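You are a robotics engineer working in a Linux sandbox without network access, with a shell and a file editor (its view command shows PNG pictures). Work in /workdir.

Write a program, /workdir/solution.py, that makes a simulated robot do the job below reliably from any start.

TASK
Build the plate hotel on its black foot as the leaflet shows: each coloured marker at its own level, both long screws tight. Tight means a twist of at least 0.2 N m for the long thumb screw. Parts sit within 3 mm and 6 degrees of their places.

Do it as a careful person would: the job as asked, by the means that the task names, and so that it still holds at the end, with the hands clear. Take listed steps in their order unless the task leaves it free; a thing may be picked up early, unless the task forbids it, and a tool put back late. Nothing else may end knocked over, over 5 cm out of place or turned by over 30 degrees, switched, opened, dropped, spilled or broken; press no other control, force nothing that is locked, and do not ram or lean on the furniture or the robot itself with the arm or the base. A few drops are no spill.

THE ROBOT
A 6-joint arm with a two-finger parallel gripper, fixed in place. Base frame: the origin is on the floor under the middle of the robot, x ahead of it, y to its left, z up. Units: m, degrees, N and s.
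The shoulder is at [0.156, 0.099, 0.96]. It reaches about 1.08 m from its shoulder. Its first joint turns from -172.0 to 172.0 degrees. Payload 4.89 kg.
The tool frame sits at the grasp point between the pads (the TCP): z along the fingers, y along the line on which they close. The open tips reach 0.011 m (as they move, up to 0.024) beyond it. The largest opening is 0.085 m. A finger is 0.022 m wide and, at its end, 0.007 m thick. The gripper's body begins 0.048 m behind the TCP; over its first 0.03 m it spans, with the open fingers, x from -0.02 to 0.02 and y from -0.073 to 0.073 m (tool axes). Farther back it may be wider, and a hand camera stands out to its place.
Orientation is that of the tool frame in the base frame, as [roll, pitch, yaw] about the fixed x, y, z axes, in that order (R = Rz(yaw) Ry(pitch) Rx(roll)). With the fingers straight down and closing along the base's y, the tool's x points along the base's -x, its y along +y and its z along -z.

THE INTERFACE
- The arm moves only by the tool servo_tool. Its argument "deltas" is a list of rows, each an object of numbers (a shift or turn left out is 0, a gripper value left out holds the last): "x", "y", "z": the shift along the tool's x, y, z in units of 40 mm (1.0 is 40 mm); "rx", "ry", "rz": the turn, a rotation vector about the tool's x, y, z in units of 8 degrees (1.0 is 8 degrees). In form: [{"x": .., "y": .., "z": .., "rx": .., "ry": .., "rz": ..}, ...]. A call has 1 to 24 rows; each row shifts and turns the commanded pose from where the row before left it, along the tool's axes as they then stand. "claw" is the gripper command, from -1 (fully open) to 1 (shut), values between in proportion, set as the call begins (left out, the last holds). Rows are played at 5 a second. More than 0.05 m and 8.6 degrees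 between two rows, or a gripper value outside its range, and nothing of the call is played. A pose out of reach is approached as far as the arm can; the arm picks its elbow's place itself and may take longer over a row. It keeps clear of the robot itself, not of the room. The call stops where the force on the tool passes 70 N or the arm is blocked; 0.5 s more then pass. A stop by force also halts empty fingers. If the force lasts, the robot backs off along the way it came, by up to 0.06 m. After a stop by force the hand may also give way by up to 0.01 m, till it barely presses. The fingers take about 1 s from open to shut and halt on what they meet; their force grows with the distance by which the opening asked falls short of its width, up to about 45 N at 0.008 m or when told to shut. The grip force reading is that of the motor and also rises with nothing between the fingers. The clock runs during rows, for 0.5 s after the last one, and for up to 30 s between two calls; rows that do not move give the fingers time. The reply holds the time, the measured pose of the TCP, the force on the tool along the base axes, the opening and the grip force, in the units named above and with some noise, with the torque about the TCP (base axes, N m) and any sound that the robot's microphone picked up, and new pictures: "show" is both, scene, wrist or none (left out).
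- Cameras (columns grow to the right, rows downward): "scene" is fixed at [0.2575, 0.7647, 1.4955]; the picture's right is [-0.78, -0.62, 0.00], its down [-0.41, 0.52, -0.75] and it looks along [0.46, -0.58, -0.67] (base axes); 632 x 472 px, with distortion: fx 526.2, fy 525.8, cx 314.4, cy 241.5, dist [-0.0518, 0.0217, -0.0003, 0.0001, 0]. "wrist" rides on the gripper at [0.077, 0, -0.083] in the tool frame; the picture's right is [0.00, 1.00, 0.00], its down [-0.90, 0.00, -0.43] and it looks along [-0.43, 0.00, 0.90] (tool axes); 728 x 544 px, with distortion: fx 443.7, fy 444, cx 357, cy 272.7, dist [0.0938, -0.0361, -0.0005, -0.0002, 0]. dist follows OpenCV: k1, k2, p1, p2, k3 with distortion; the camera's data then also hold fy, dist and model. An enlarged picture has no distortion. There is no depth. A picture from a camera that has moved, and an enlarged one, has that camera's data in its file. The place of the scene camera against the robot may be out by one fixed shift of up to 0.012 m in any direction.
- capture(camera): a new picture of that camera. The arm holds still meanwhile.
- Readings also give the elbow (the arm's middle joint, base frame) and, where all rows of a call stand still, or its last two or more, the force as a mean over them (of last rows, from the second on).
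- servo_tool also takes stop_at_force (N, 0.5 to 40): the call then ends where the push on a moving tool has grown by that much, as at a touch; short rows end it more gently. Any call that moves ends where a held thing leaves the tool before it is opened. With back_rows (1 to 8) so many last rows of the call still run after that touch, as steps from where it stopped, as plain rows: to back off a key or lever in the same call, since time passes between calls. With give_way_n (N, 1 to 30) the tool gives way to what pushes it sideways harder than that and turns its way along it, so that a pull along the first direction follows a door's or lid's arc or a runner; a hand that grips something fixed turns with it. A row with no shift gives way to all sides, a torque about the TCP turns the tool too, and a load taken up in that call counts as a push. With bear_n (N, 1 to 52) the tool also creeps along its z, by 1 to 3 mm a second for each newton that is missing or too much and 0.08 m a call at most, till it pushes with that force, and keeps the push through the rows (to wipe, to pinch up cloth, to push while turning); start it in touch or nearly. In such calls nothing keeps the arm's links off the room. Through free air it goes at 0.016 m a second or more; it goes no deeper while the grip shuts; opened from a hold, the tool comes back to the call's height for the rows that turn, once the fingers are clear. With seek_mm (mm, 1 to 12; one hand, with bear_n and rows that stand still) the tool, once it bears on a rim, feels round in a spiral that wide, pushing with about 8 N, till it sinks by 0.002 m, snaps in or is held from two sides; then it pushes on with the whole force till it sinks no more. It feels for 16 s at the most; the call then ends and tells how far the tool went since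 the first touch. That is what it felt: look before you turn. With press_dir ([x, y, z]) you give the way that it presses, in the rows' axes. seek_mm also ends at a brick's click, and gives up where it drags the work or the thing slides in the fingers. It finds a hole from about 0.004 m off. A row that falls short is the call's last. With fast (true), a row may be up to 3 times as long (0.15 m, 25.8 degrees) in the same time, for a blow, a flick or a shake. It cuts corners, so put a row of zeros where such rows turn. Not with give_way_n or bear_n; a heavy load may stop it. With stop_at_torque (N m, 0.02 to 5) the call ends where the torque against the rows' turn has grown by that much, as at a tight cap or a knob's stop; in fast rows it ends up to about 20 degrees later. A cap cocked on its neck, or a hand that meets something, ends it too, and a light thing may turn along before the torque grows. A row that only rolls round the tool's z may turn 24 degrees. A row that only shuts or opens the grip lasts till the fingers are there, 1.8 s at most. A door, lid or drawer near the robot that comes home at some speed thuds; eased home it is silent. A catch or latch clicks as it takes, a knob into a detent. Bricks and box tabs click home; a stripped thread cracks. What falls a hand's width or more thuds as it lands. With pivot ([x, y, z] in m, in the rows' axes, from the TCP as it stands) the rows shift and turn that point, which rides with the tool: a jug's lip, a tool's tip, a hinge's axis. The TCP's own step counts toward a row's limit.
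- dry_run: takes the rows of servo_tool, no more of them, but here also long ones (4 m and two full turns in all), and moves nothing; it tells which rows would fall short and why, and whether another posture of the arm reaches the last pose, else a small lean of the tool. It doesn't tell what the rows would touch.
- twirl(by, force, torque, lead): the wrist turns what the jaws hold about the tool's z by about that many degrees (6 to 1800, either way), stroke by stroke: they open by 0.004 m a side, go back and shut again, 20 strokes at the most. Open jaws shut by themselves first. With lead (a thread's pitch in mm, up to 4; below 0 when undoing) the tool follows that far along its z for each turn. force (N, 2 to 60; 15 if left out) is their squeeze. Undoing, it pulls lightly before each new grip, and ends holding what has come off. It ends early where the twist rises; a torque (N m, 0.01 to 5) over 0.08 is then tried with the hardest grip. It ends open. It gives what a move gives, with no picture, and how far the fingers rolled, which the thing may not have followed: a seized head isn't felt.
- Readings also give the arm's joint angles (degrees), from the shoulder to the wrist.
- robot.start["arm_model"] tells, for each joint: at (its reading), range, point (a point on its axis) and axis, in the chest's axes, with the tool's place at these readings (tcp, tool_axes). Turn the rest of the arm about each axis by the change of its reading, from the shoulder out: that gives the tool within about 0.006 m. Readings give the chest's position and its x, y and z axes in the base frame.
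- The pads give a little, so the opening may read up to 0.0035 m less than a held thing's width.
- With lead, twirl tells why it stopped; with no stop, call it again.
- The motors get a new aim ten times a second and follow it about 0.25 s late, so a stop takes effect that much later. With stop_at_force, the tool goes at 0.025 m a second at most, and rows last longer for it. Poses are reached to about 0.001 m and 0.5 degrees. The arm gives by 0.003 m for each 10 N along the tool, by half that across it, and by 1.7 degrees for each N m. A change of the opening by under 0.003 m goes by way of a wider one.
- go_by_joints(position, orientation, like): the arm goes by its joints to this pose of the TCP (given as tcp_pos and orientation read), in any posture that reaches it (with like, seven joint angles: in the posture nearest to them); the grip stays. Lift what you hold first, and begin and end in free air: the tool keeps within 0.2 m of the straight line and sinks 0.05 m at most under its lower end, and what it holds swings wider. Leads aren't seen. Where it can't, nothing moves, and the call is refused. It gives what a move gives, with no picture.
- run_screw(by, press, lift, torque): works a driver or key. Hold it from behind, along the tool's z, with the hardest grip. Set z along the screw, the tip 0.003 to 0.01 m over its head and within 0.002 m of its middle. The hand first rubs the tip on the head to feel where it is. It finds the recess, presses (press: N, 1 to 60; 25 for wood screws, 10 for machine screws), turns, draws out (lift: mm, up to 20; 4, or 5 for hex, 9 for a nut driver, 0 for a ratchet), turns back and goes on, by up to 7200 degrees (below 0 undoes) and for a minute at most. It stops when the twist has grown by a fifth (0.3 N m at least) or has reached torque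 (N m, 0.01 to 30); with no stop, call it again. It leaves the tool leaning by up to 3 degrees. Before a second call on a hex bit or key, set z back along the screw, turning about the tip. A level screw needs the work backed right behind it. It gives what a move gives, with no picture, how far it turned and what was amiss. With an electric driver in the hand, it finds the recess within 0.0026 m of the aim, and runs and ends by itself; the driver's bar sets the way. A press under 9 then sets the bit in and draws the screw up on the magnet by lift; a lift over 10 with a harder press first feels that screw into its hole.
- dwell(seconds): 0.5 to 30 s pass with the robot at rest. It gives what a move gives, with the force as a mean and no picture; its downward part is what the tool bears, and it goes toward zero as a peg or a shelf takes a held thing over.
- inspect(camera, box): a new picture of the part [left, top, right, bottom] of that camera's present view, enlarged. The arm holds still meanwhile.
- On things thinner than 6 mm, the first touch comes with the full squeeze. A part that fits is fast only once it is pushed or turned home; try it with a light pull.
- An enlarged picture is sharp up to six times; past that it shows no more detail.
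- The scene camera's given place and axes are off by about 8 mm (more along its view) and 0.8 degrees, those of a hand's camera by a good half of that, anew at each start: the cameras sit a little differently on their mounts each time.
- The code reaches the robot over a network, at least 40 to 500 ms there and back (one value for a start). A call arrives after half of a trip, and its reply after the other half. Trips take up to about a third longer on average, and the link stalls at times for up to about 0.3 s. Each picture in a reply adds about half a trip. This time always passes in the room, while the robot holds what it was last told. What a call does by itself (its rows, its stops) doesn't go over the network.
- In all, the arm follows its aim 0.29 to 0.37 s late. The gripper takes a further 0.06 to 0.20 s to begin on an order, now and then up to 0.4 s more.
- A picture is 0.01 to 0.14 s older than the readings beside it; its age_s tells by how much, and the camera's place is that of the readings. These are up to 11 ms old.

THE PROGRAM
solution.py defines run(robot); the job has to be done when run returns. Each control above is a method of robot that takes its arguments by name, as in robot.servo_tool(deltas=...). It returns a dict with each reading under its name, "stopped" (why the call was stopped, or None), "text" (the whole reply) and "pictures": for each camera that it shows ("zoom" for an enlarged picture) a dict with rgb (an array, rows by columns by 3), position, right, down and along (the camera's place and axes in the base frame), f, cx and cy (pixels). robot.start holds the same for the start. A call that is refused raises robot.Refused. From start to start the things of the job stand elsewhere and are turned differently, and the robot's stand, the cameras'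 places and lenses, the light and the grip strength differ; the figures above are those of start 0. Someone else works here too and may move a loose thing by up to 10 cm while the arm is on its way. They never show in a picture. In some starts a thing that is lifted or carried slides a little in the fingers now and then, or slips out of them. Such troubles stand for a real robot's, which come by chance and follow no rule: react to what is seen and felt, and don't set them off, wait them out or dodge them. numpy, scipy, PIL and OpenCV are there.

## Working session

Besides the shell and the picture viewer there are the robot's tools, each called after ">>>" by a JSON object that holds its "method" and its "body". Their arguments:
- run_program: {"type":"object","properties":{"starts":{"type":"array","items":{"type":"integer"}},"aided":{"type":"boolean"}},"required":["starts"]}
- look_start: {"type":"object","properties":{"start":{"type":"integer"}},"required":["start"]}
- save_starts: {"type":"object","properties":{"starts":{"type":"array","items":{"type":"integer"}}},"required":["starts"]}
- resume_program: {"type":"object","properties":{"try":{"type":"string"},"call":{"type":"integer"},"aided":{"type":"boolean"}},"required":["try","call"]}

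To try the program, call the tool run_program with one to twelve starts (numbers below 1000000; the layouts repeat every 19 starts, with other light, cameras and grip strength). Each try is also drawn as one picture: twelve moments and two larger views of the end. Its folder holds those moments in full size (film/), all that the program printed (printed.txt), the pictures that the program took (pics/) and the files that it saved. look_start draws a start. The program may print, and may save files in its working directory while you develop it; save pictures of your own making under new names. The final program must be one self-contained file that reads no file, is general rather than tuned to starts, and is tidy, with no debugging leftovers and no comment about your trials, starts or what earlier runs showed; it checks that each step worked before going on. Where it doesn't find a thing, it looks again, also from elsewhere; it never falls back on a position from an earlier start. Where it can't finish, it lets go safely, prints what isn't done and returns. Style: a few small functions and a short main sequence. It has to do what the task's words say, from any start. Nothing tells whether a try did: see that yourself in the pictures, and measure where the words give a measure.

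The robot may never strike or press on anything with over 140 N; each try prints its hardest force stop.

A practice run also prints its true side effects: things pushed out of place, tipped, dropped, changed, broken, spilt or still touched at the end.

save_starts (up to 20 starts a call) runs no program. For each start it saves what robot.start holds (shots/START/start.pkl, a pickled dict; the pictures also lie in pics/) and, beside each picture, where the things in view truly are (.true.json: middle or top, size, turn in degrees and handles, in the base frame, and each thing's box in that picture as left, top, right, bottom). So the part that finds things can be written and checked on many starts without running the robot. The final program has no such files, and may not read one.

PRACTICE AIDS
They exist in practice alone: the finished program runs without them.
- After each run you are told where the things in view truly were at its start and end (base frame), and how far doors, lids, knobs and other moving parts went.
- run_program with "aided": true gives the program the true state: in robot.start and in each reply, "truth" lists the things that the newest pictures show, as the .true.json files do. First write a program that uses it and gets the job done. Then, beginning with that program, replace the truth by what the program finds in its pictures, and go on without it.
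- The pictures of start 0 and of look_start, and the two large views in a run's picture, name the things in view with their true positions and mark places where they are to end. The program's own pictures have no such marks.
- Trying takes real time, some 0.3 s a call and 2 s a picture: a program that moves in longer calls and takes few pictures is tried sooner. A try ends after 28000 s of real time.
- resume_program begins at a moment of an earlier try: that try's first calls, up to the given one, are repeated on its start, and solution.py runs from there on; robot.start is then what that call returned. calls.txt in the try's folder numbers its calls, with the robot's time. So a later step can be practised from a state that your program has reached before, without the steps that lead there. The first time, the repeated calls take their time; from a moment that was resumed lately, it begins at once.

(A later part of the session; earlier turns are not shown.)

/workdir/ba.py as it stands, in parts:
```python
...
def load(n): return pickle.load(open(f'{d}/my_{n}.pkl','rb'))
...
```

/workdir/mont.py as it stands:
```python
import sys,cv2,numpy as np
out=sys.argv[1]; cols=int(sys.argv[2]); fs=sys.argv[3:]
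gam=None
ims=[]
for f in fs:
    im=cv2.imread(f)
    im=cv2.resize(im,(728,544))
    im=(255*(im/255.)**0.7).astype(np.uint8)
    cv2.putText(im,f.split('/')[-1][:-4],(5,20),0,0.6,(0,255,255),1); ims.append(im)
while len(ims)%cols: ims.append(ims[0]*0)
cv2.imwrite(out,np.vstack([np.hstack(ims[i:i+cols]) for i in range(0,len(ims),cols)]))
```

View /workdir/v/b.png

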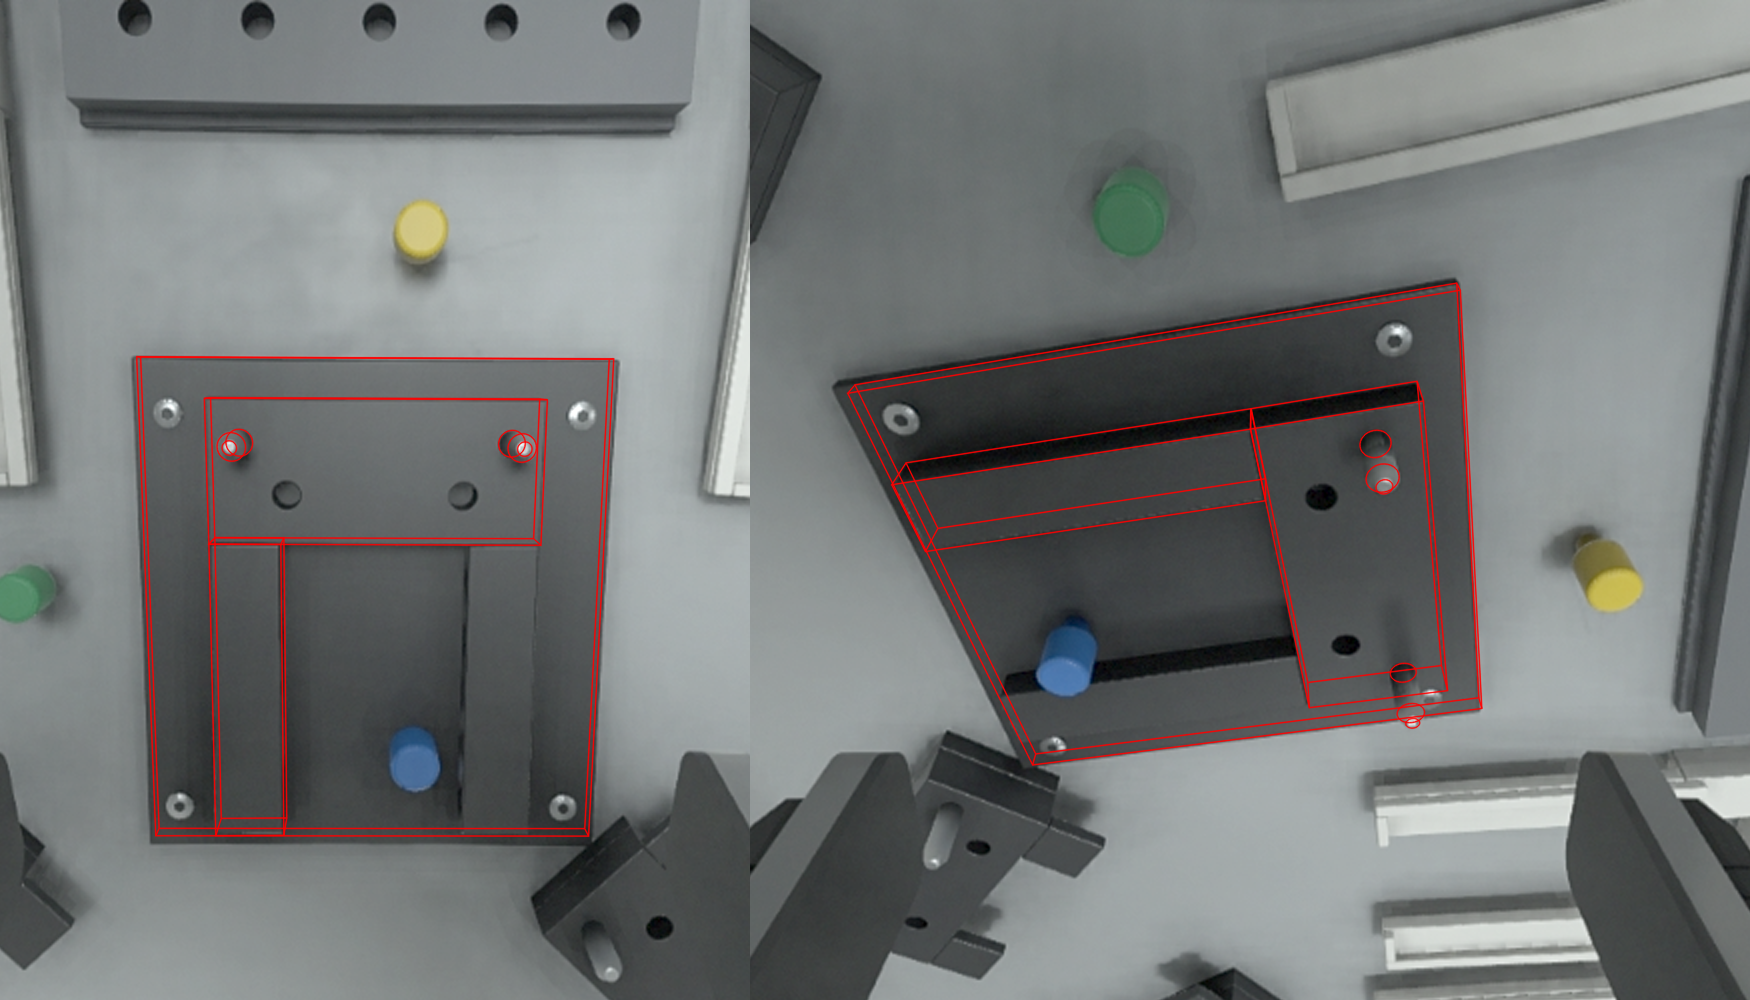

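View /workdir/v/c.png

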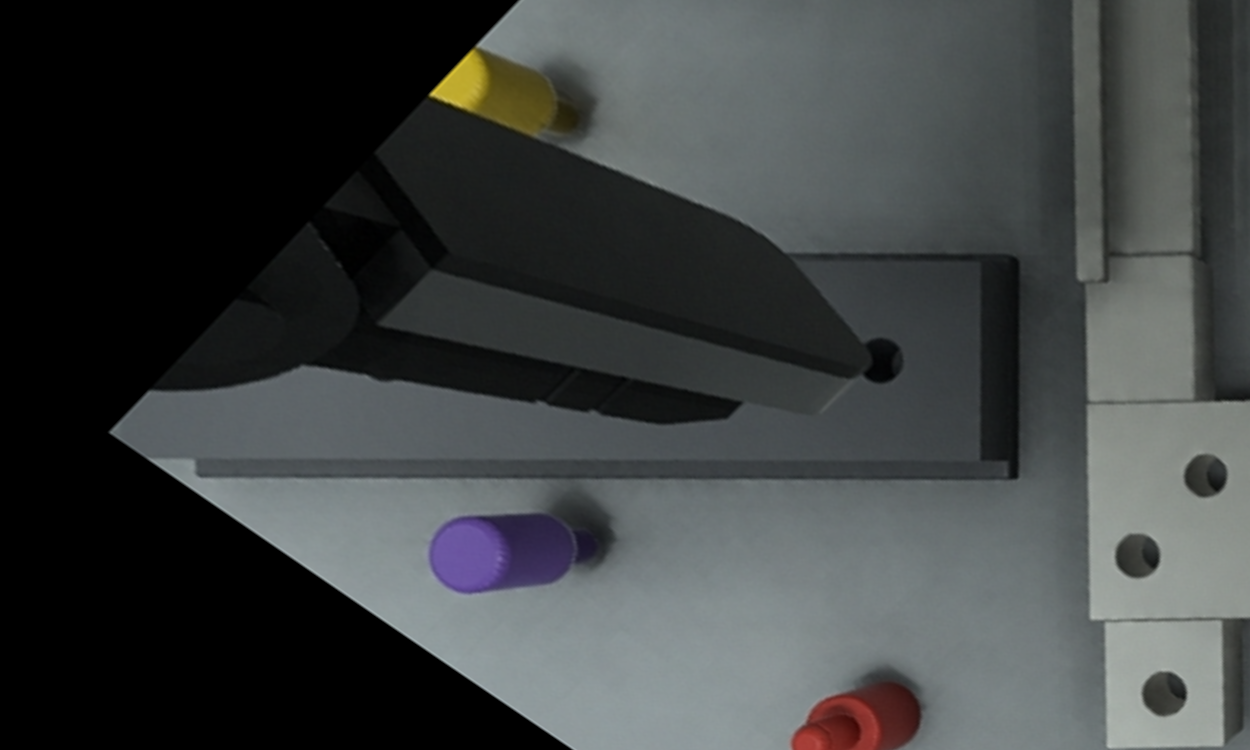

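```bash
cd /workdir; ls; cat dev.py; cat body.py; cat geo.py; cat g3.py; cat ba.py; ls runs shots/0 shots/0/pics
```

```text
ba.py
ba2.py
body.py
dev.py
g1.py
g2.py
g3.py
geo.py
mont.py
pics
runs
shots
solution.py
start0
v
import numpy as np, cv2, pickle
from scipy.spatial.transform import Rotation as Rot
DOWN = np.diag([-1., 1., -1.])
def Rz(d): return Rot.from_euler('z', d, degrees=True).as_matrix()
def Ry(d): return Rot.from_euler('y', d, degrees=True).as_matrix()
def Rx(d): return Rot.from_euler('x', d, degrees=True).as_matrix()
def pose(r): return np.array(r['tcp_pos']), Rot.from_euler('xyz', r['orientation'], degrees=True).as_matrix()
def rows_to(p0,R0,p1,R1,step=0.045,astep=8.0):
    rv = Rot.from_matrix(R0.T@R1).as_rotvec(degrees=True)
    n = int(max(1,np.ceil(np.linalg.norm(p1-p0)/step),np.ceil(np.linalg.norm(rv)/astep)))
    rows=[]; R=R0.copy()
    for i in range(n):
        d=R.T@(p1-p0)/n/0.04; a=rv/n/8
        rows.append(dict(x=float(d[0]),y=float(d[1]),z=float(d[2]),rx=float(a[0]),ry=float(a[1]),rz=float(a[2])))
        R=R@Rot.from_rotvec(rv/n,degrees=True).as_matrix()
    return rows
class Arm:
    def __init__(s,robot):
        s.robot=robot; s.r=robot.start; s.n=0
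    def go(s,p,R,step=0.045,**kw):
        p0,R0=pose(s.r); rows=rows_to(p0,R0,np.array(p,float),R,step)
        for i in range(0,len(rows),24):
            s.r=s.robot.servo_tool(deltas=rows[i:i+24],**kw)
            if s.r['stopped']: print('STOP',s.r['stopped']); break
        return s.r
    def snap(s,name,box=None,cam='wrist'):
        r=s.robot.capture(camera=cam) if box is None else s.robot.inspect(camera=cam,box=box)
        pic=list(r['pictures'].values())[0]
        cv2.imwrite(f'my_{name}.png',pic['rgb'][:,:,::-1])
        pickle.dump(dict(pic=pic,r={k:v for k,v in s.r.items() if k!='pictures'},truth=r.get('truth')),open(f'my_{name}.pkl','wb'))
        return r
CAM_P=np.array([0.077,0,-0.083]); CAM_A=np.array([-0.43,0,0.9028])
def view_pose(target,dist,yaw,pitch,roll=0):
    R=Rz(yaw)@Ry(pitch)@Rx(roll)@DOWN
    return np.array(target)-R@CAM_A*dist-R@CAM_P,R
def zbox(a,pic,P,zoom):
    d=np.array(P)-pic['position']; z=d@pic['along']
    u=pic['cx']+pic['f']*(d@pic['right'])/z; v=pic['cy']+pic['f']*(d@pic['down'])/z
    w,h=364/zoom,272/zoom
    u=np.clip(u,w,728-w); v=np.clip(v,h,544-h)
    return [int(u-w),int(v-h),int(u+w),int(v+h)]
class A2(Arm):
    def __init__(s,robot):
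        super().__init__(robot); s.p,s.R=pose(s.r)
    def go(s,P,R=None,step=0.045,**kw):
        P=np.array(P,float); R=s.R if R is None else R
        rows=rows_to(s.p,s.R,P,R,step)
        for i in range(0,len(rows),24):
            s.r=s.robot.servo_tool(deltas=rows[i:i+24],**kw)
            if s.r['stopped']: break
        q,Q=pose(s.r)
        print(f"t={s.r['t']} to {P.round(4)} err {((q-P)*1e3).round(1)} F {s.r['ft_force']} T {s.r['wrist_torque']} w {s.r['opening']} g {s.r['finger_force']}",s.r['stopped'], {k:v for k,v in s.r.items() if 'sound' in k or 'heard' in k})
        if s.r['stopped']: print(s.r['text']); s.p,s.R=q,Q
        else: s.p,s.R=P,R
        return s.r
    def grip(s,w):
        s.r=s.robot.servo_tool(deltas=[{}],claw=float(np.clip(1-2*w/0.085,-1,1))); print('grip',s.r['t'],s.r['opening'],s.r['finger_force'],s.r['ft_force'],s.r['stopped'])
def run(robot):
    np.set_printoptions(precision=4,suppress=True,linewidth=150)
    a=A2(robot)
    F=np.array([0.7701,0.0502,0.756]); RF=Rz(-89.88)
    def job(name,P,R,G,RG,w,zt,dz=0.035):
        P=np.array(P); G=np.array(G)
        a.go(P+[0,0,0.05],R,claw=1-2*w/0.085); a.snap(name+'0')
        a.go(P,step=0.005,stop_at_force=5); a.grip(0); a.snap(name+'1')
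        a.go(P+[0,0,0.09],step=0.02); a.go(G+[0,0,0.06],RG); a.go(G+[0,0,dz],step=0.005); a.snap(name+'2')
        a.go(G+[0,0,-0.004],step=0.002,stop_at_force=8); a.snap(name+'3')
        a.go(a.p+[0,0,0.0002])
        a.grip(w); a.go(a.p+[0,0,0.06],step=0.02); r=a.snap(name+'4')
        for t in r['truth']:
            if abs(t['centre'][1]-0.06)<0.05 and t['centre'][0]<0.85: print('   ',t)
    job('sh',[0.61874,-0.10736,0.764],Rz(90.94)@DOWN,F+[0,0,0.024],Rz(90.12)@DOWN,0.056,0)
    job('mk',[0.7006,0.0622,0.777],Rz(90)@DOWN,F+RF@[-0.036,-0.037,0.014+0.027],Rz(90)@DOWN,0.026,0,0.02)
    a.go(a.p+[0,0,0.04])
    job('sp',[0.91906,-0.1128,0.766],Rz(-46.79)@DOWN,F+[0,0,0.014+0.026],Rz(-89.88)@DOWN,0.056,0,0.02)
    a.go(a.p+[-0.1,0,0.05],DOWN); a.snap('end'); a.snap('ends',[230,160,390,280],'scene')
from ba import *
M=np.r_[2.05e-3,-4.59e-3,1.0e-3,np.radians([-0.02,0.19,-0.025])]
def box(x0,x1,y0,y1,z0,z1):
    V=np.array([[x,y,z] for x in (x0,x1) for y in (y0,y1) for z in (z0,z1)],float)
    return [V[[i,j]] for i in range(8) for j in range(i) if bin(i^j).count('1')==1]
def circ(x,y,z,r):
    t=np.linspace(0,2*np.pi,33); return [np.c_[x+r*np.cos(t),y+r*np.sin(t),z+0*t]]
def overlay(n,lines,o,yaw,crop=None,k=2):
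    pic=load(n)['pic']; im=pic['rgb'][:,:,::-1]; im=(255*(im/255.)**0.6).astype(np.uint8)
    im=cv2.resize(im,None,fx=k,fy=k,interpolation=cv2.INTER_CUBIC)
    for L in lines:
        P=(L/1000)@Rz(yaw).T+o
        uv=(proj(pic,P,M)+0.5)*k-0.5
        cv2.polylines(im,[np.round(uv*16).astype(np.int32)],False,(0,0,255),1,cv2.LINE_AA,4)
    return im
def ortho(n,o,yaw,z,ext,s=6):
    pic=load(n)['pic']; xs=np.arange(ext[0],ext[1],1/s); ys=np.arange(ext[3],ext[2],-1/s)
    X,Y=np.meshgrid(xs,ys); P=np.c_[X.ravel(),Y.ravel(),0*X.ravel()+z]/1000@Rz(yaw).T+o
    uv=proj(pic,P,M).astype(np.float32).reshape(*X.shape,2)
    im=cv2.remap(pic['rgb'][:,:,::-1],uv[...,0],uv[...,1],cv2.INTER_CUBIC)
    return im,xs,ys
def backp(n,uv,z):
    pic=load(n)['pic']
    s=least_squares(lambda p:proj(pic,np.array([[p[0],p[1],z]]),M)[0]-uv,np.array(pic['position'][:2])+0.1*pic['along'][:2]); return np.r_[s.x,z]
def tri(obs):
    pics=[load(n)['pic'] for n,_ in obs]
    s=least_squares(lambda p:np.concatenate([proj(q,p[None],M)[0]-uv for q,(n,uv) in zip(pics,obs)]),backp(obs[0][0],obs[0][1],0.76)); return s.x,s.fun
def edgefit(names,model,x0,rad=(6,3,2),verbose=True):
    """model(x)-> list of (view or None, polyline world) ; samples edges"""
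    pics={n:load(n)['pic'] for n in names}
    gs={n:gaussian_filter(np.log(pics[n]['rgb'].astype(float).sum(2)+30),0.7) for n in names}
    x=np.array(x0,float)
    def samples(x):
        out={n:[] for n in names}
        for vs,L in model(x):
            if len(L)==2:
                t=np.linspace(0.12,0.88,12)[:,None]; P=L[0]+t*(L[1]-L[0]); T=np.tile(L[1]-L[0],(12,1))
            else: P=L[:-1]; T=np.roll(P,-1,0)-np.roll(P,1,0)
            for n in (vs or names): out[n].append(np.c_[P,T/np.linalg.norm(T,axis=1)[:,None]])
        return {n:np.vstack(v) for n,v in out.items() if v}
    for r in rad:
        meas={}
        for n,S in samples(x).items():
            uv=proj(pics[n],S[:,:3],M); t=proj(pics[n],S[:,:3]+1e-4*S[:,3:],M)-uv; t/=np.linalg.norm(t,axis=1)[:,None]; nr=t[:,::-1]*[1,-1]
            s=np.arange(-r-1,r+1.01,0.25); q=uv[:,None]+s[None,:,None]*nr[:,None]
            pr=map_coordinates(gs[n],[q[...,1],q[...,0]],order=3,mode='nearest'); g=np.abs(pr[:,8:]-pr[:,:-8]); j=g.argmax(1)
            ok=(g.max(1)>0.04)&(j>0)&(j<g.shape[1]-1)&(uv>5).all(1)&(uv<[722,538]).all(1)
            meas[n]=(uv+s[4:-4][j][:,None]*nr,nr,ok)
        def res(x):
            S=samples(x); return np.concatenate([((proj(pics[n],S[n][:,:3],M)-m)*nr).sum(1)[ok] for n,(m,nr,ok) in meas.items()])
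        s=least_squares(res,x,loss='cauchy',f_scale=0.7); x=s.x
    if verbose: print('n',len(s.fun),'med',np.median(np.abs(s.fun)))
    return x
def place(L,x,y,yaw): return (np.array(L,float)@Rz(yaw).T+[x,y,740])/1000
from geo import *
import geo
np.set_printoptions(precision=2,suppress=True,linewidth=150)
Z0=0.55
def foot(x):
    X,Y,yaw,w,yb,yf,sx,sy0,sy1,sr,sz,top,rh,pz=x
    L=[(None,circ(s*27,7,top,rh)[0]) for s in (-1,1)]
    L+=[(None,circ(s*sx,y,sz,sr)[0]) for s in (-1,1) for y in (sy0,sy1)]
    L+=[(['ft0','ft0z0'],[[-w,yb,pz],[w,yb,pz]]),(['ft0','ft1','ft2','ft3'],[[-w,yf,pz],[w,yf,pz]]),(['ft0','ft1','ft1z0','ft2','ft2z0'],[[-w,yb,pz],[-w,yf,pz]]),(['ft0','ft1','ft1z0','ft3','ft3z0'],[[w,yb,pz],[w,yf,pz]])]
    L+=[(['ft1z0'],[[-w,yb,Z0],[w,yb,Z0]]),(['ft2z0'],[[w,yb,Z0],[w,yf,Z0]]),(['ft3z0'],[[-w,yb,Z0],[-w,yf,Z0]])]
    return [(v,place(l,X,Y,yaw)) for v,l in L]
x=edgefit([f'ft{i}{s}' for i in range(4) for s in ('','z0')],foot,[770.84,50.13,-89.9,75,-33,127,64,-17,111,4.7,6,16.6,4.2,5.5],rad=(4,2,1.5))
print(dict(zip('X Y yaw w yb yf sx sy0 sy1 sr sz top rh pz'.split(),x.round(2).tolist())))
o=np.array([x[0],x[1],740+Z0])/1000; yaw=x[2]
def loc(p): return (p-o)@Rz(yaw)*1e3
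def rack(x):
    cx,cy,top,r,pitch,hw,hd=x
    L=[(None,circ(cx+k*pitch,cy,top+Z0,r)[0]) for k in range(-2,3)]
    L+=[(None,[[cx-hw,cy+s*hd,top+Z0],[cx+hw,cy+s*hd,top+Z0]]) for s in (-1,1)]+[(None,[[cx+s*hw,cy-hd,top+Z0],[cx+s*hw,cy+hd,top+Z0]]) for s in (-1,1)]
    return [(v,place(l,o[0]*1e3,o[1]*1e3,yaw)) for v,l in L]
x=edgefit(['ft0z1','ft2z1','ft3z1','sh0','sh4','sh3','sh8'],rack,[-0.7,-122,16,4.5,33,85,19],rad=(6,3,2)); print('rack',x)
L=box(x[0]-x[5],x[0]+x[5],x[1]-x[6],x[1]+x[6],4,x[2])+box(x[0]-x[5]-1,x[0]+x[5]+1,x[1]-x[6]-3,x[1]+x[6]+3,0,4)
cv2.imwrite('v/a.png',np.hstack([overlay('ft3z1',L,o,yaw,k=1),overlay('sh4',L,o,yaw,k=1)]))
# leaflet corners
for nm,ob in [('bl',[('sc0',(80,186)),('sc1',(105,183))]),('tl',[('sc1',(103,486))])]: 
    if len(ob)>1: print(nm,loc(tri(ob)[0]))
# stand
h=np.array([[914.55,437.74],[931.64,494.62]]); c=h.mean(0); sy=np.degrees(np.arctan2(*(h[1]-h[0])[::-1]))
def stand(x):
    X,Y,yw,a,b,t=x
    L=[[[-a,s*b,t],[a,s*b,t]] for s in (-1,1)]+[[[s*a,-b,t],[s*a,b,t]] for s in (-1,1)]
    return [(None,place(l,X,Y,yw)) for l in L]
x=edgefit(['sc0z1','sc1z1','sc2z1'],stand,[c[0],c[1],sy,50,19,50.5],rad=(12,6,3,2)); print('stand',x)
so=np.array([x[0],x[1],740+Z0])/1000
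L=box(-x[3],x[3],-x[4],x[4],4,x[5]-Z0)+box(-x[3]-1,x[3]+1,-x[4]-3,x[4]+3,0,4)+circ(30,0,x[5]-Z0,4)+circ(-30,0,x[5]-Z0,4)
a=np.hstack([overlay('sc1z1',L,so,x[2],k=1),overlay('sc0z1',L,so,x[2],k=1)])
k=np.array([910.45,433.86,945.85])/1000
L=sum([circ(0,0,z,r) for z,r in ((0,12.5),(-1.5,13.5),(-16,13.5),(-16,8),(-22,8),(-22,2.6),(-60,2.6))],[])
b=np.hstack([overlay('sc1z0',L,k,0,k=1),overlay('sc2z0',L,k,0,k=1)])
cv2.imwrite('v/b.png',np.vstack([cv2.imread('v/a.png'),a,b]))
p=np.array([701.9,62.2,740+Z0])/1000
for dx in (0,):
  L=sum([circ(0,0,z,r) for z,r in ((0,2.6),(1.5,4),(10,4),(10,7),(10.6,7.5),(24,7.5),(25,6.5))],[])
  cv2.imwrite('v/c.png',np.hstack([overlay('mk1z0',L,p,0)[300:1088,400:950],overlay('mk0z0',L,p,0)[300:1088,400:950]]))
import pickle,glob,numpy as np,cv2
from scipy.optimize import least_squares
from scipy.ndimage import map_coordinates,gaussian_filter
from dev import *
d='runs/006_start0'
def load(n): return pickle.load(open(f'{d}/my_{n}.pkl','rb'))
def camT(pic): return np.array(pic['position']),np.column_stack([pic['right'],pic['down'],pic['along']])
def proj(pic,P,m):
    c,R=camT(pic)
    c=c+R@m[:3]; R=R@Rot.from_rotvec(m[3:6]).as_matrix()
    q=(P-c)@R; x=q[:,:2]/q[:,2:]
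    if 'dist' in pic:
        k1,k2,p1,p2,k3=pic['dist']; r2=(x**2).sum(1); X,Y=x.T
        x=np.c_[X*(1+k1*r2+k2*r2*r2)+2*p1*X*Y+p2*(r2+2*X*X), Y*(1+k1*r2+k2*r2*r2)+p1*(r2+2*Y*Y)+2*p2*X*Y]
    s=1+(m[6] if len(m)>6 else 0)
    return x*s*[pic['f'],pic.get('fy',pic['f'])]+[pic['cx'],pic['cy']]
if __name__=='__main__':
    for n in ['sh0','sh0z0','sh1','sh1z0','sh4','sh7']:
        D=load(n); pic=D['pic']; p,R=pose(D['r']); c,C=camT(pic)
        print(n,{k:v for k,v in pic.items() if k!='rgb'}); print('  mount',R.T@(c-p), Rot.from_matrix(R.T@C).as_euler('xyz',degrees=True))
    # holes: centre guesses in world
    H=np.array([[0.5835,-0.0735,0.752],[0.6105,-0.067,0.752],[0.609,-0.149,0.752],[0.627,-0.081,0.752],[0.626,-0.135,0.752]])
    obs=[]
    for i in range(9):
      for suf in ['','z0']:
        pic=load(f'sh{i}{suf}')['pic']; g=pic['rgb'].astype(np.float32).mean(2)
        uv=proj(pic,H,np.zeros(6))
        sc=np.linalg.norm(uv[1]-uv[2])/0.082
        cl=cv2.morphologyEx(g,cv2.MORPH_CLOSE,cv2.getStructuringElement(cv2.MORPH_ELLIPSE,(int(sc*0.014)|1,)*2))
        n,lab,st,cen=cv2.connectedComponentsWithStats(((g<0.8*cl)&(cl>120)).astype(np.uint8))
        ok=[j for j in range(1,n) if 0.5<st[j,4]/(np.pi*(sc*0.0044)**2)<1.5 and st[j,4]>0.6*st[j,2]*st[j,3]]
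        im=pic['rgb'][:,:,::-1].copy()
        for k in range(5):
            if not ok: continue
            dd=np.linalg.norm(cen[ok]-uv[k],axis=1); j=ok[dd.argmin()]
            if dd.min()<sc*0.009: obs.append((f'sh{i}{suf}',pic,k,cen[j]))
    print(len(obs))
    for name,sel in [('full',lambda n:'z' not in n),('zoom',lambda n:'z' in n)]:
      for nf in (6,7):
        ob=[o for o in obs if sel(o[0])]
        def res(x): return np.concatenate([proj(p,x[nf:].reshape(5,3)[k:k+1],x[:nf])[0]-c for n,p,k,c in ob])
        s=least_squares(res,np.r_[np.zeros(nf),H.ravel()],loss='soft_l1',f_scale=0.5,x_scale=1e-3)
        print(name,len(ob),'rms',np.sqrt(np.mean(s.fun**2)),'mount',s.x[:3]*1e3,np.degrees(s.x[3:6]),s.x[6:nf]); print((s.x[nf:].reshape(5,3)*1e3).round(2))
        r=s.fun.reshape(-1,2)
        for n in sorted(set(o[0] for o in ob)): print('   ',n,r[[o[0]==n for o in ob]].mean(0).round(2),end='')
        print()
runs:
002_start0
003_start0
004_start0
005_start9
006_start0
007_start0
008_start1
009_start1
010_start0

shots/0:
pics
start.pkl

shots/0/pics:
000_scene.json
000_scene.png
000_scene.true.json
000_wrist.json
000_wrist.png
000_wrist.true.json
```

View /workdir/start0/pics/000_scene.png

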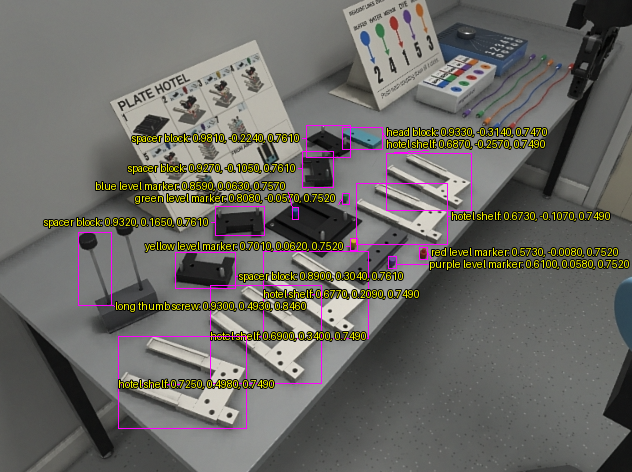

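```bash
cd /workdir; sed -i 's/^    im=cv2.resize(im,None,fx=k,fy=k,interpolation=cv2.INTER_CUBIC)/    im=cv2.copyMakeBorder(im,0,max(0,544-im.shape[0]),0,max(0,728-im.shape[1]),cv2.BORDER_REPLICATE)[:544,:728]; im=cv2.resize(im,None,fx=k,fy=k,interpolation=cv2.INTER_CUBIC)/' geo.py; python3 g3.py; cat shots/0/pics/000_scene.true.json | head -c 1500; echo; python3 - <<'E'
import json
for s in range(19):
    T=json.load(open(f'/workdir/shots/{s}/pics/000_scene.true.json'))
    T=T if isinstance(T,list) else T.get('things',T)
    print(s,len(T))
E
```

```text
n 1399 med 0.2636433526669634
{'X': 770.8, 'Y': 50.2, 'yaw': -90.05, 'w': 74.57, 'yb': -33.8, 'yf': 127.38, 'sx': 63.97, 'sy0': -16.89, 'sy1': 112.86, 'sr': 4.42, 'sz': 7.3, 'top': 16.72, 'rh': 4.23, 'pz': 5.5}
n 1101 med 0.25980012705144667
rack [   0.06 -121.85   16.19    4.48   32.99   86.1    19.98]
bl [-205.89  255.77    3.59]
n 136 med 0.24933909488408956
stand [923.61 466.24  72.89  49.95  19.89  50.32]
{"time_s": 0.0, "things": [{"name": "red level marker", "centre": [0.573, -0.008, 0.752], "size": [0.015, 0.015, 0.025], "yaw": -19.0, "tilt": 180, "foot_top_z": [0.74, 0.765], "box": [419, 247, 427, 259]}, {"name": "hotel shelf", "centre": [0.677, 0.209, 0.749], "size": [0.102, 0.205, 0.018], "yaw": -94.0, "tilt": 0, "foot_top_z": [0.74, 0.758], "box": [263, 251, 368, 338]}, {"name": "spacer block", "centre": [0.932, 0.165, 0.761], "size": [0.102, 0.066, 0.043], "yaw": 45.0, "tilt": 0, "foot_top_z": [0.74, 0.783], "box": [215, 206, 264, 235]}, {"name": "yellow level marker", "centre": [0.701, 0.062, 0.752], "size": [0.015, 0.015, 0.025], "yaw": -20.0, "tilt": 0, "foot_top_z": [0.74, 0.765], "box": [350, 238, 357, 250]}, {"name": "hotel shelf", "centre": [0.673, -0.107, 0.749], "size": [0.102, 0.205, 0.018], "yaw":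 -89.0, "tilt": 0, "foot_top_z": [0.74, 0.758], "box": [356, 183, 447, 244]}, {"name": "spacer block", "centre": [0.927, -0.105, 0.761], "size": [0.102, 0.066, 0.043], "yaw": -47.0, "tilt": 0, "foot_top_z": [0.74, 0.783], "box": [302, 151, 333, 187]}, {"name": "green level marker", "centre": [0.808, -0.057, 0.752], "size": [0.015, 0.015, 0.025], "yaw": 114.0, "tilt": 0, "foot_top_z": [0.74, 0.765], "box": [342, 193, 349, 204]}, {"name": "hotel shelf", "centre": [0.69, 0.34, 0.749], "size": [0.102, 0.205, 0.018], "yaw": -92.0, "tilt": 0, "foot_top_z": [0.74, 0.758], "box": [210, 285, 321, 383]}, {"name": "spacer block", "centre": [0.89, 0.304, 0.761], "size": [0.102,
0 16
1 16
2 16
3 16
4 16
5 16
6 16
7 16
8 16
9 16
10 16
11 16
12 16
13 16
14 16
15 16
16 16
17 16
18 16
```

>>> {"method": "save_starts", "body": {"starts": [19,38,57,100,1000,20,39,4321]}}

```text
shots/19: start.pkl, pics/000_scene.true.json, pics/000_wrist.true.json
shots/38: start.pkl, pics/000_scene.true.json, pics/000_wrist.true.json
shots/57: start.pkl, pics/000_scene.true.json, pics/000_wrist.true.json
shots/100: start.pkl, pics/000_scene.true.json, pics/000_wrist.true.json
shots/1000: start.pkl, pics/000_scene.true.json, pics/000_wrist.true.json
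shots/20: start.pkl, pics/000_scene.true.json, pics/000_wrist.true.json
shots/39: start.pkl, pics/000_scene.true.json, pics/000_wrist.true.json
shots/4321: start.pkl, pics/000_scene.true.json, pics/000_wrist.true.json
```

View /workdir/v/b.png

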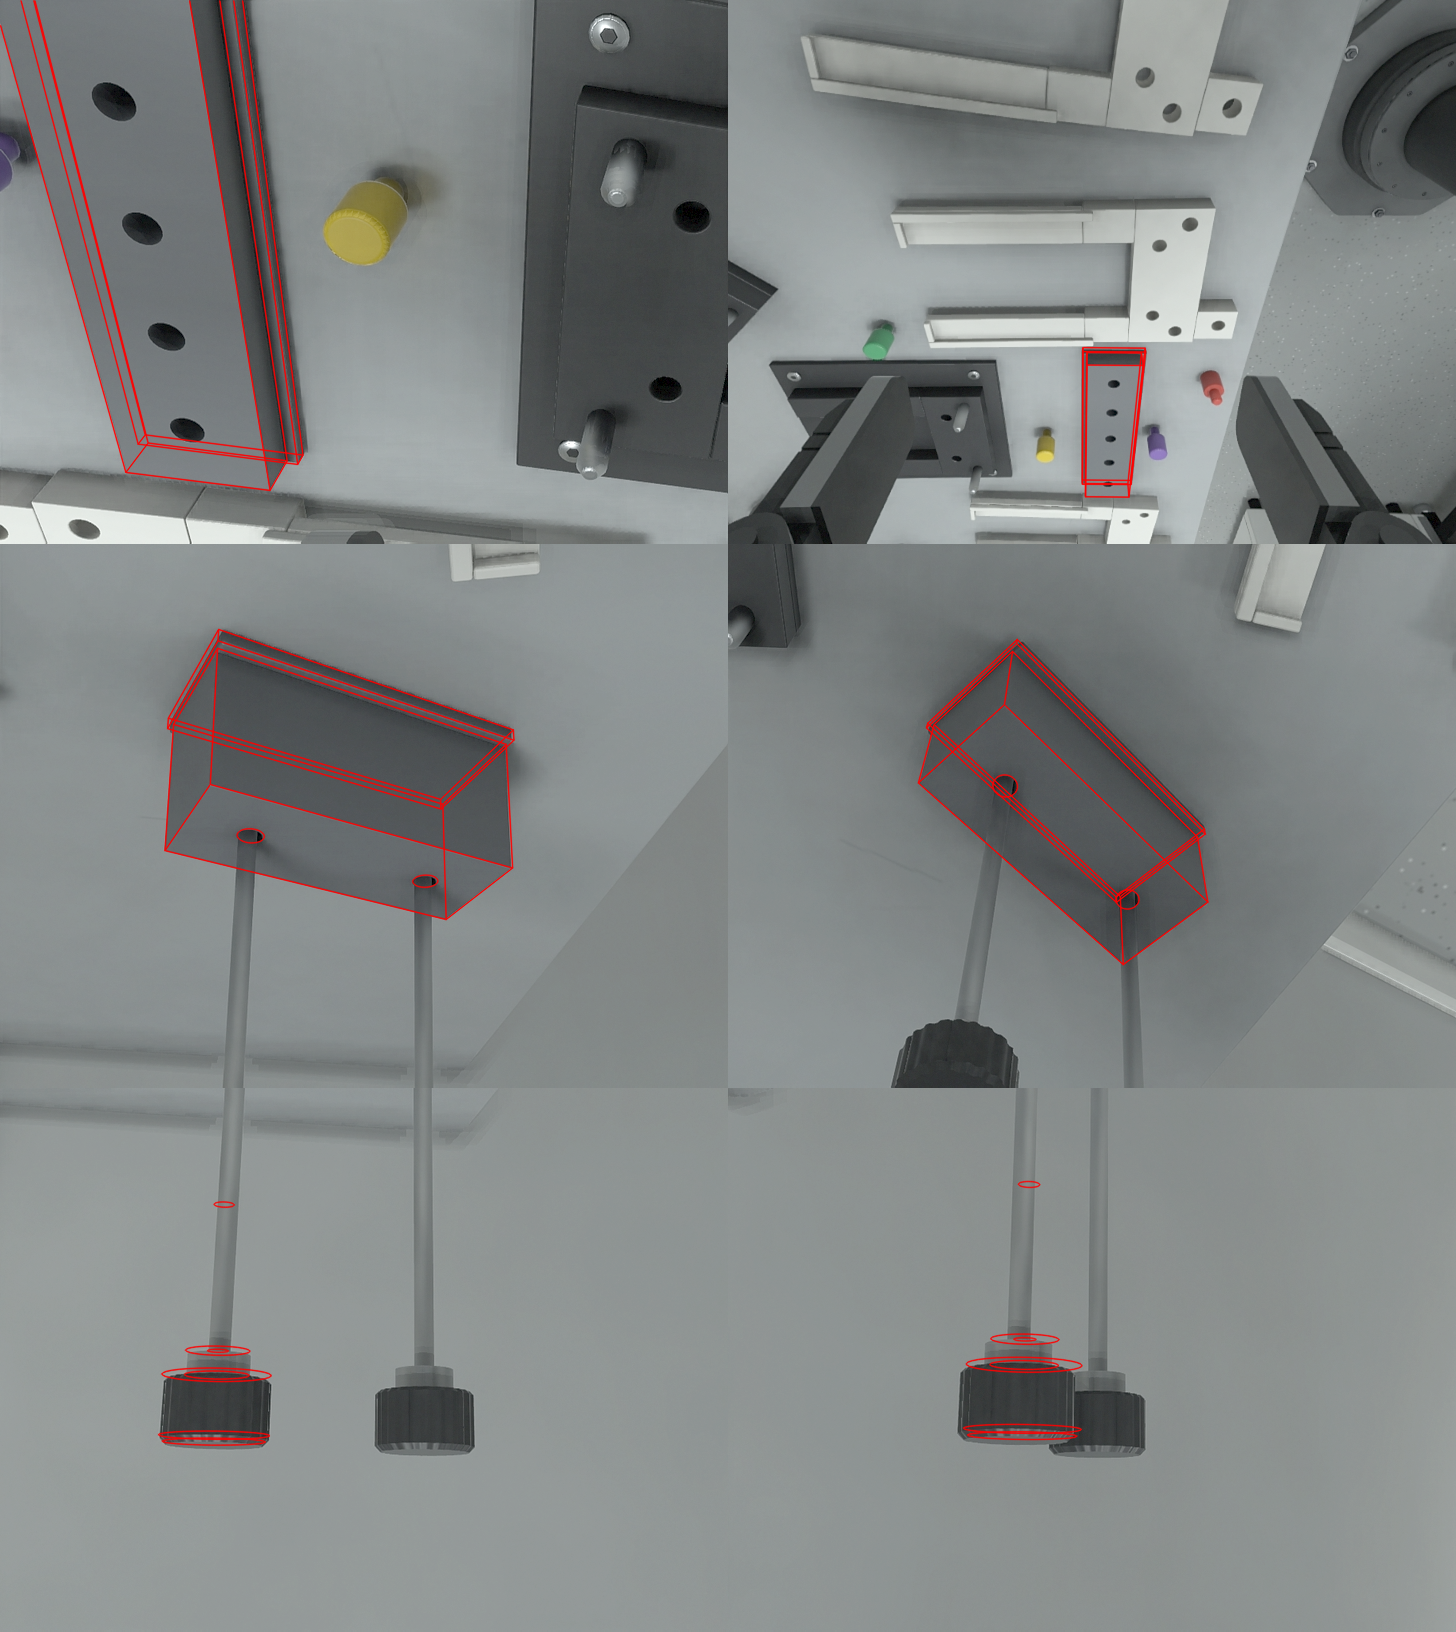

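```bash
cd /workdir; python3 mont.py v/m.png 3 shots/{0,19,38,57,100,1000,20,39,4321}/pics/000_scene.png; python3 - <<'E'
import json
for s in (0,19,38,57):
    T=json.load(open(f'/workdir/shots/{s}/pics/000_scene.true.json'))['things']
    print(s)
    for t in sorted(T,key=lambda t:(t['name'],t['centre'][1])): print('   ',t['name'],t['centre'],t['yaw'],t['tilt'])
E
```

```text
0
    blue level marker [0.859, 0.063, 0.757] -141.0 0
    green level marker [0.808, -0.057, 0.752] 114.0 0
    head block [0.933, -0.314, 0.747] -1.0 0
    hotel shelf [0.687, -0.257, 0.749] -96.0 0
    hotel shelf [0.673, -0.107, 0.749] -89.0 0
    hotel shelf [0.677, 0.209, 0.749] -94.0 0
    hotel shelf [0.69, 0.34, 0.749] -92.0 0
    hotel shelf [0.725, 0.498, 0.749] -73.0 0
    long thumb screw [0.93, 0.493, 0.846] -107.0 1
    purple level marker [0.61, 0.058, 0.752] 147.0 0
    red level marker [0.573, -0.008, 0.752] -19.0 180
    spacer block [0.981, -0.224, 0.761] -7.0 0
    spacer block [0.927, -0.105, 0.761] -47.0 0
    spacer block [0.932, 0.165, 0.761] 45.0 0
    spacer block [0.89, 0.304, 0.761] -152.0 0
    yellow level marker [0.701, 0.062, 0.752] -20.0 0
19
    blue level marker [0.859, 0.063, 0.757] -141.0 0
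    green level marker [0.808, -0.057, 0.752] 114.0 0
    head block [0.933, -0.314, 0.747] -1.0 0
    hotel shelf [0.687, -0.257, 0.749] -96.0 0
    hotel shelf [0.673, -0.107, 0.749] -89.0 0
    hotel shelf [0.677, 0.209, 0.749] -94.0 0
    hotel shelf [0.69, 0.34, 0.749] -92.0 0
    hotel shelf [0.725, 0.498, 0.749] -73.0 0
    long thumb screw [0.93, 0.493, 0.846] -107.0 1
    purple level marker [0.61, 0.058, 0.752] 147.0 0
    red level marker [0.573, -0.008, 0.752] -19.0 180
    spacer block [0.981, -0.224, 0.761] -7.0 0
    spacer block [0.927, -0.105, 0.761] -47.0 0
    spacer block [0.932, 0.165, 0.761] 45.0 0
    spacer block [0.89, 0.304, 0.761] -152.0 0
    yellow level marker [0.701, 0.062, 0.752] -20.0 0
38
    blue level marker [0.859, 0.063, 0.757] -141.0 0
    green level marker [0.808, -0.057, 0.752] 114.0 0
    head block [0.933, -0.314, 0.747] -1.0 0
    hotel shelf [0.687, -0.257, 0.749] -96.0 0
    hotel shelf [0.673, -0.107, 0.749] -89.0 0
    hotel shelf [0.677, 0.209, 0.749] -94.0 0
    hotel shelf [0.69, 0.34, 0.749] -92.0 0
    hotel shelf [0.725, 0.498, 0.749] -73.0 0
    long thumb screw [0.93, 0.493, 0.846] -107.0 1
    purple level marker [0.61, 0.058, 0.752] 147.0 0
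    red level marker [0.573, -0.008, 0.752] -19.0 180
    spacer block [0.981, -0.224, 0.761] -7.0 0
    spacer block [0.927, -0.105, 0.761] -47.0 0
    spacer block [0.932, 0.165, 0.761] 45.0 0
    spacer block [0.89, 0.304, 0.761] -152.0 0
    yellow level marker [0.701, 0.062, 0.752] -20.0 0
57
    blue level marker [0.859, 0.063, 0.757] -141.0 0
    green level marker [0.808, -0.057, 0.752] 114.0 0
    head block [0.933, -0.314, 0.747] -1.0 0
    hotel shelf [0.687, -0.257, 0.749] -96.0 0
    hotel shelf [0.673, -0.107, 0.749] -89.0 0
    hotel shelf [0.677, 0.209, 0.749] -94.0 0
    hotel shelf [0.69, 0.34, 0.749] -92.0 0
    hotel shelf [0.725, 0.498, 0.749] -73.0 0
    long thumb screw [0.93, 0.493, 0.846] -107.0 1
    purple level marker [0.61, 0.058, 0.752] 147.0 0
    red level marker [0.573, -0.008, 0.752] -19.0 180
    spacer block [0.981, -0.224, 0.761] -7.0 0
    spacer block [0.927, -0.105, 0.761] -47.0 0
    spacer block [0.932, 0.165, 0.761] 45.0 0
    spacer block [0.89, 0.304, 0.761] -152.0 0
    yellow level marker [0.701, 0.062, 0.752] -20.0 0
```

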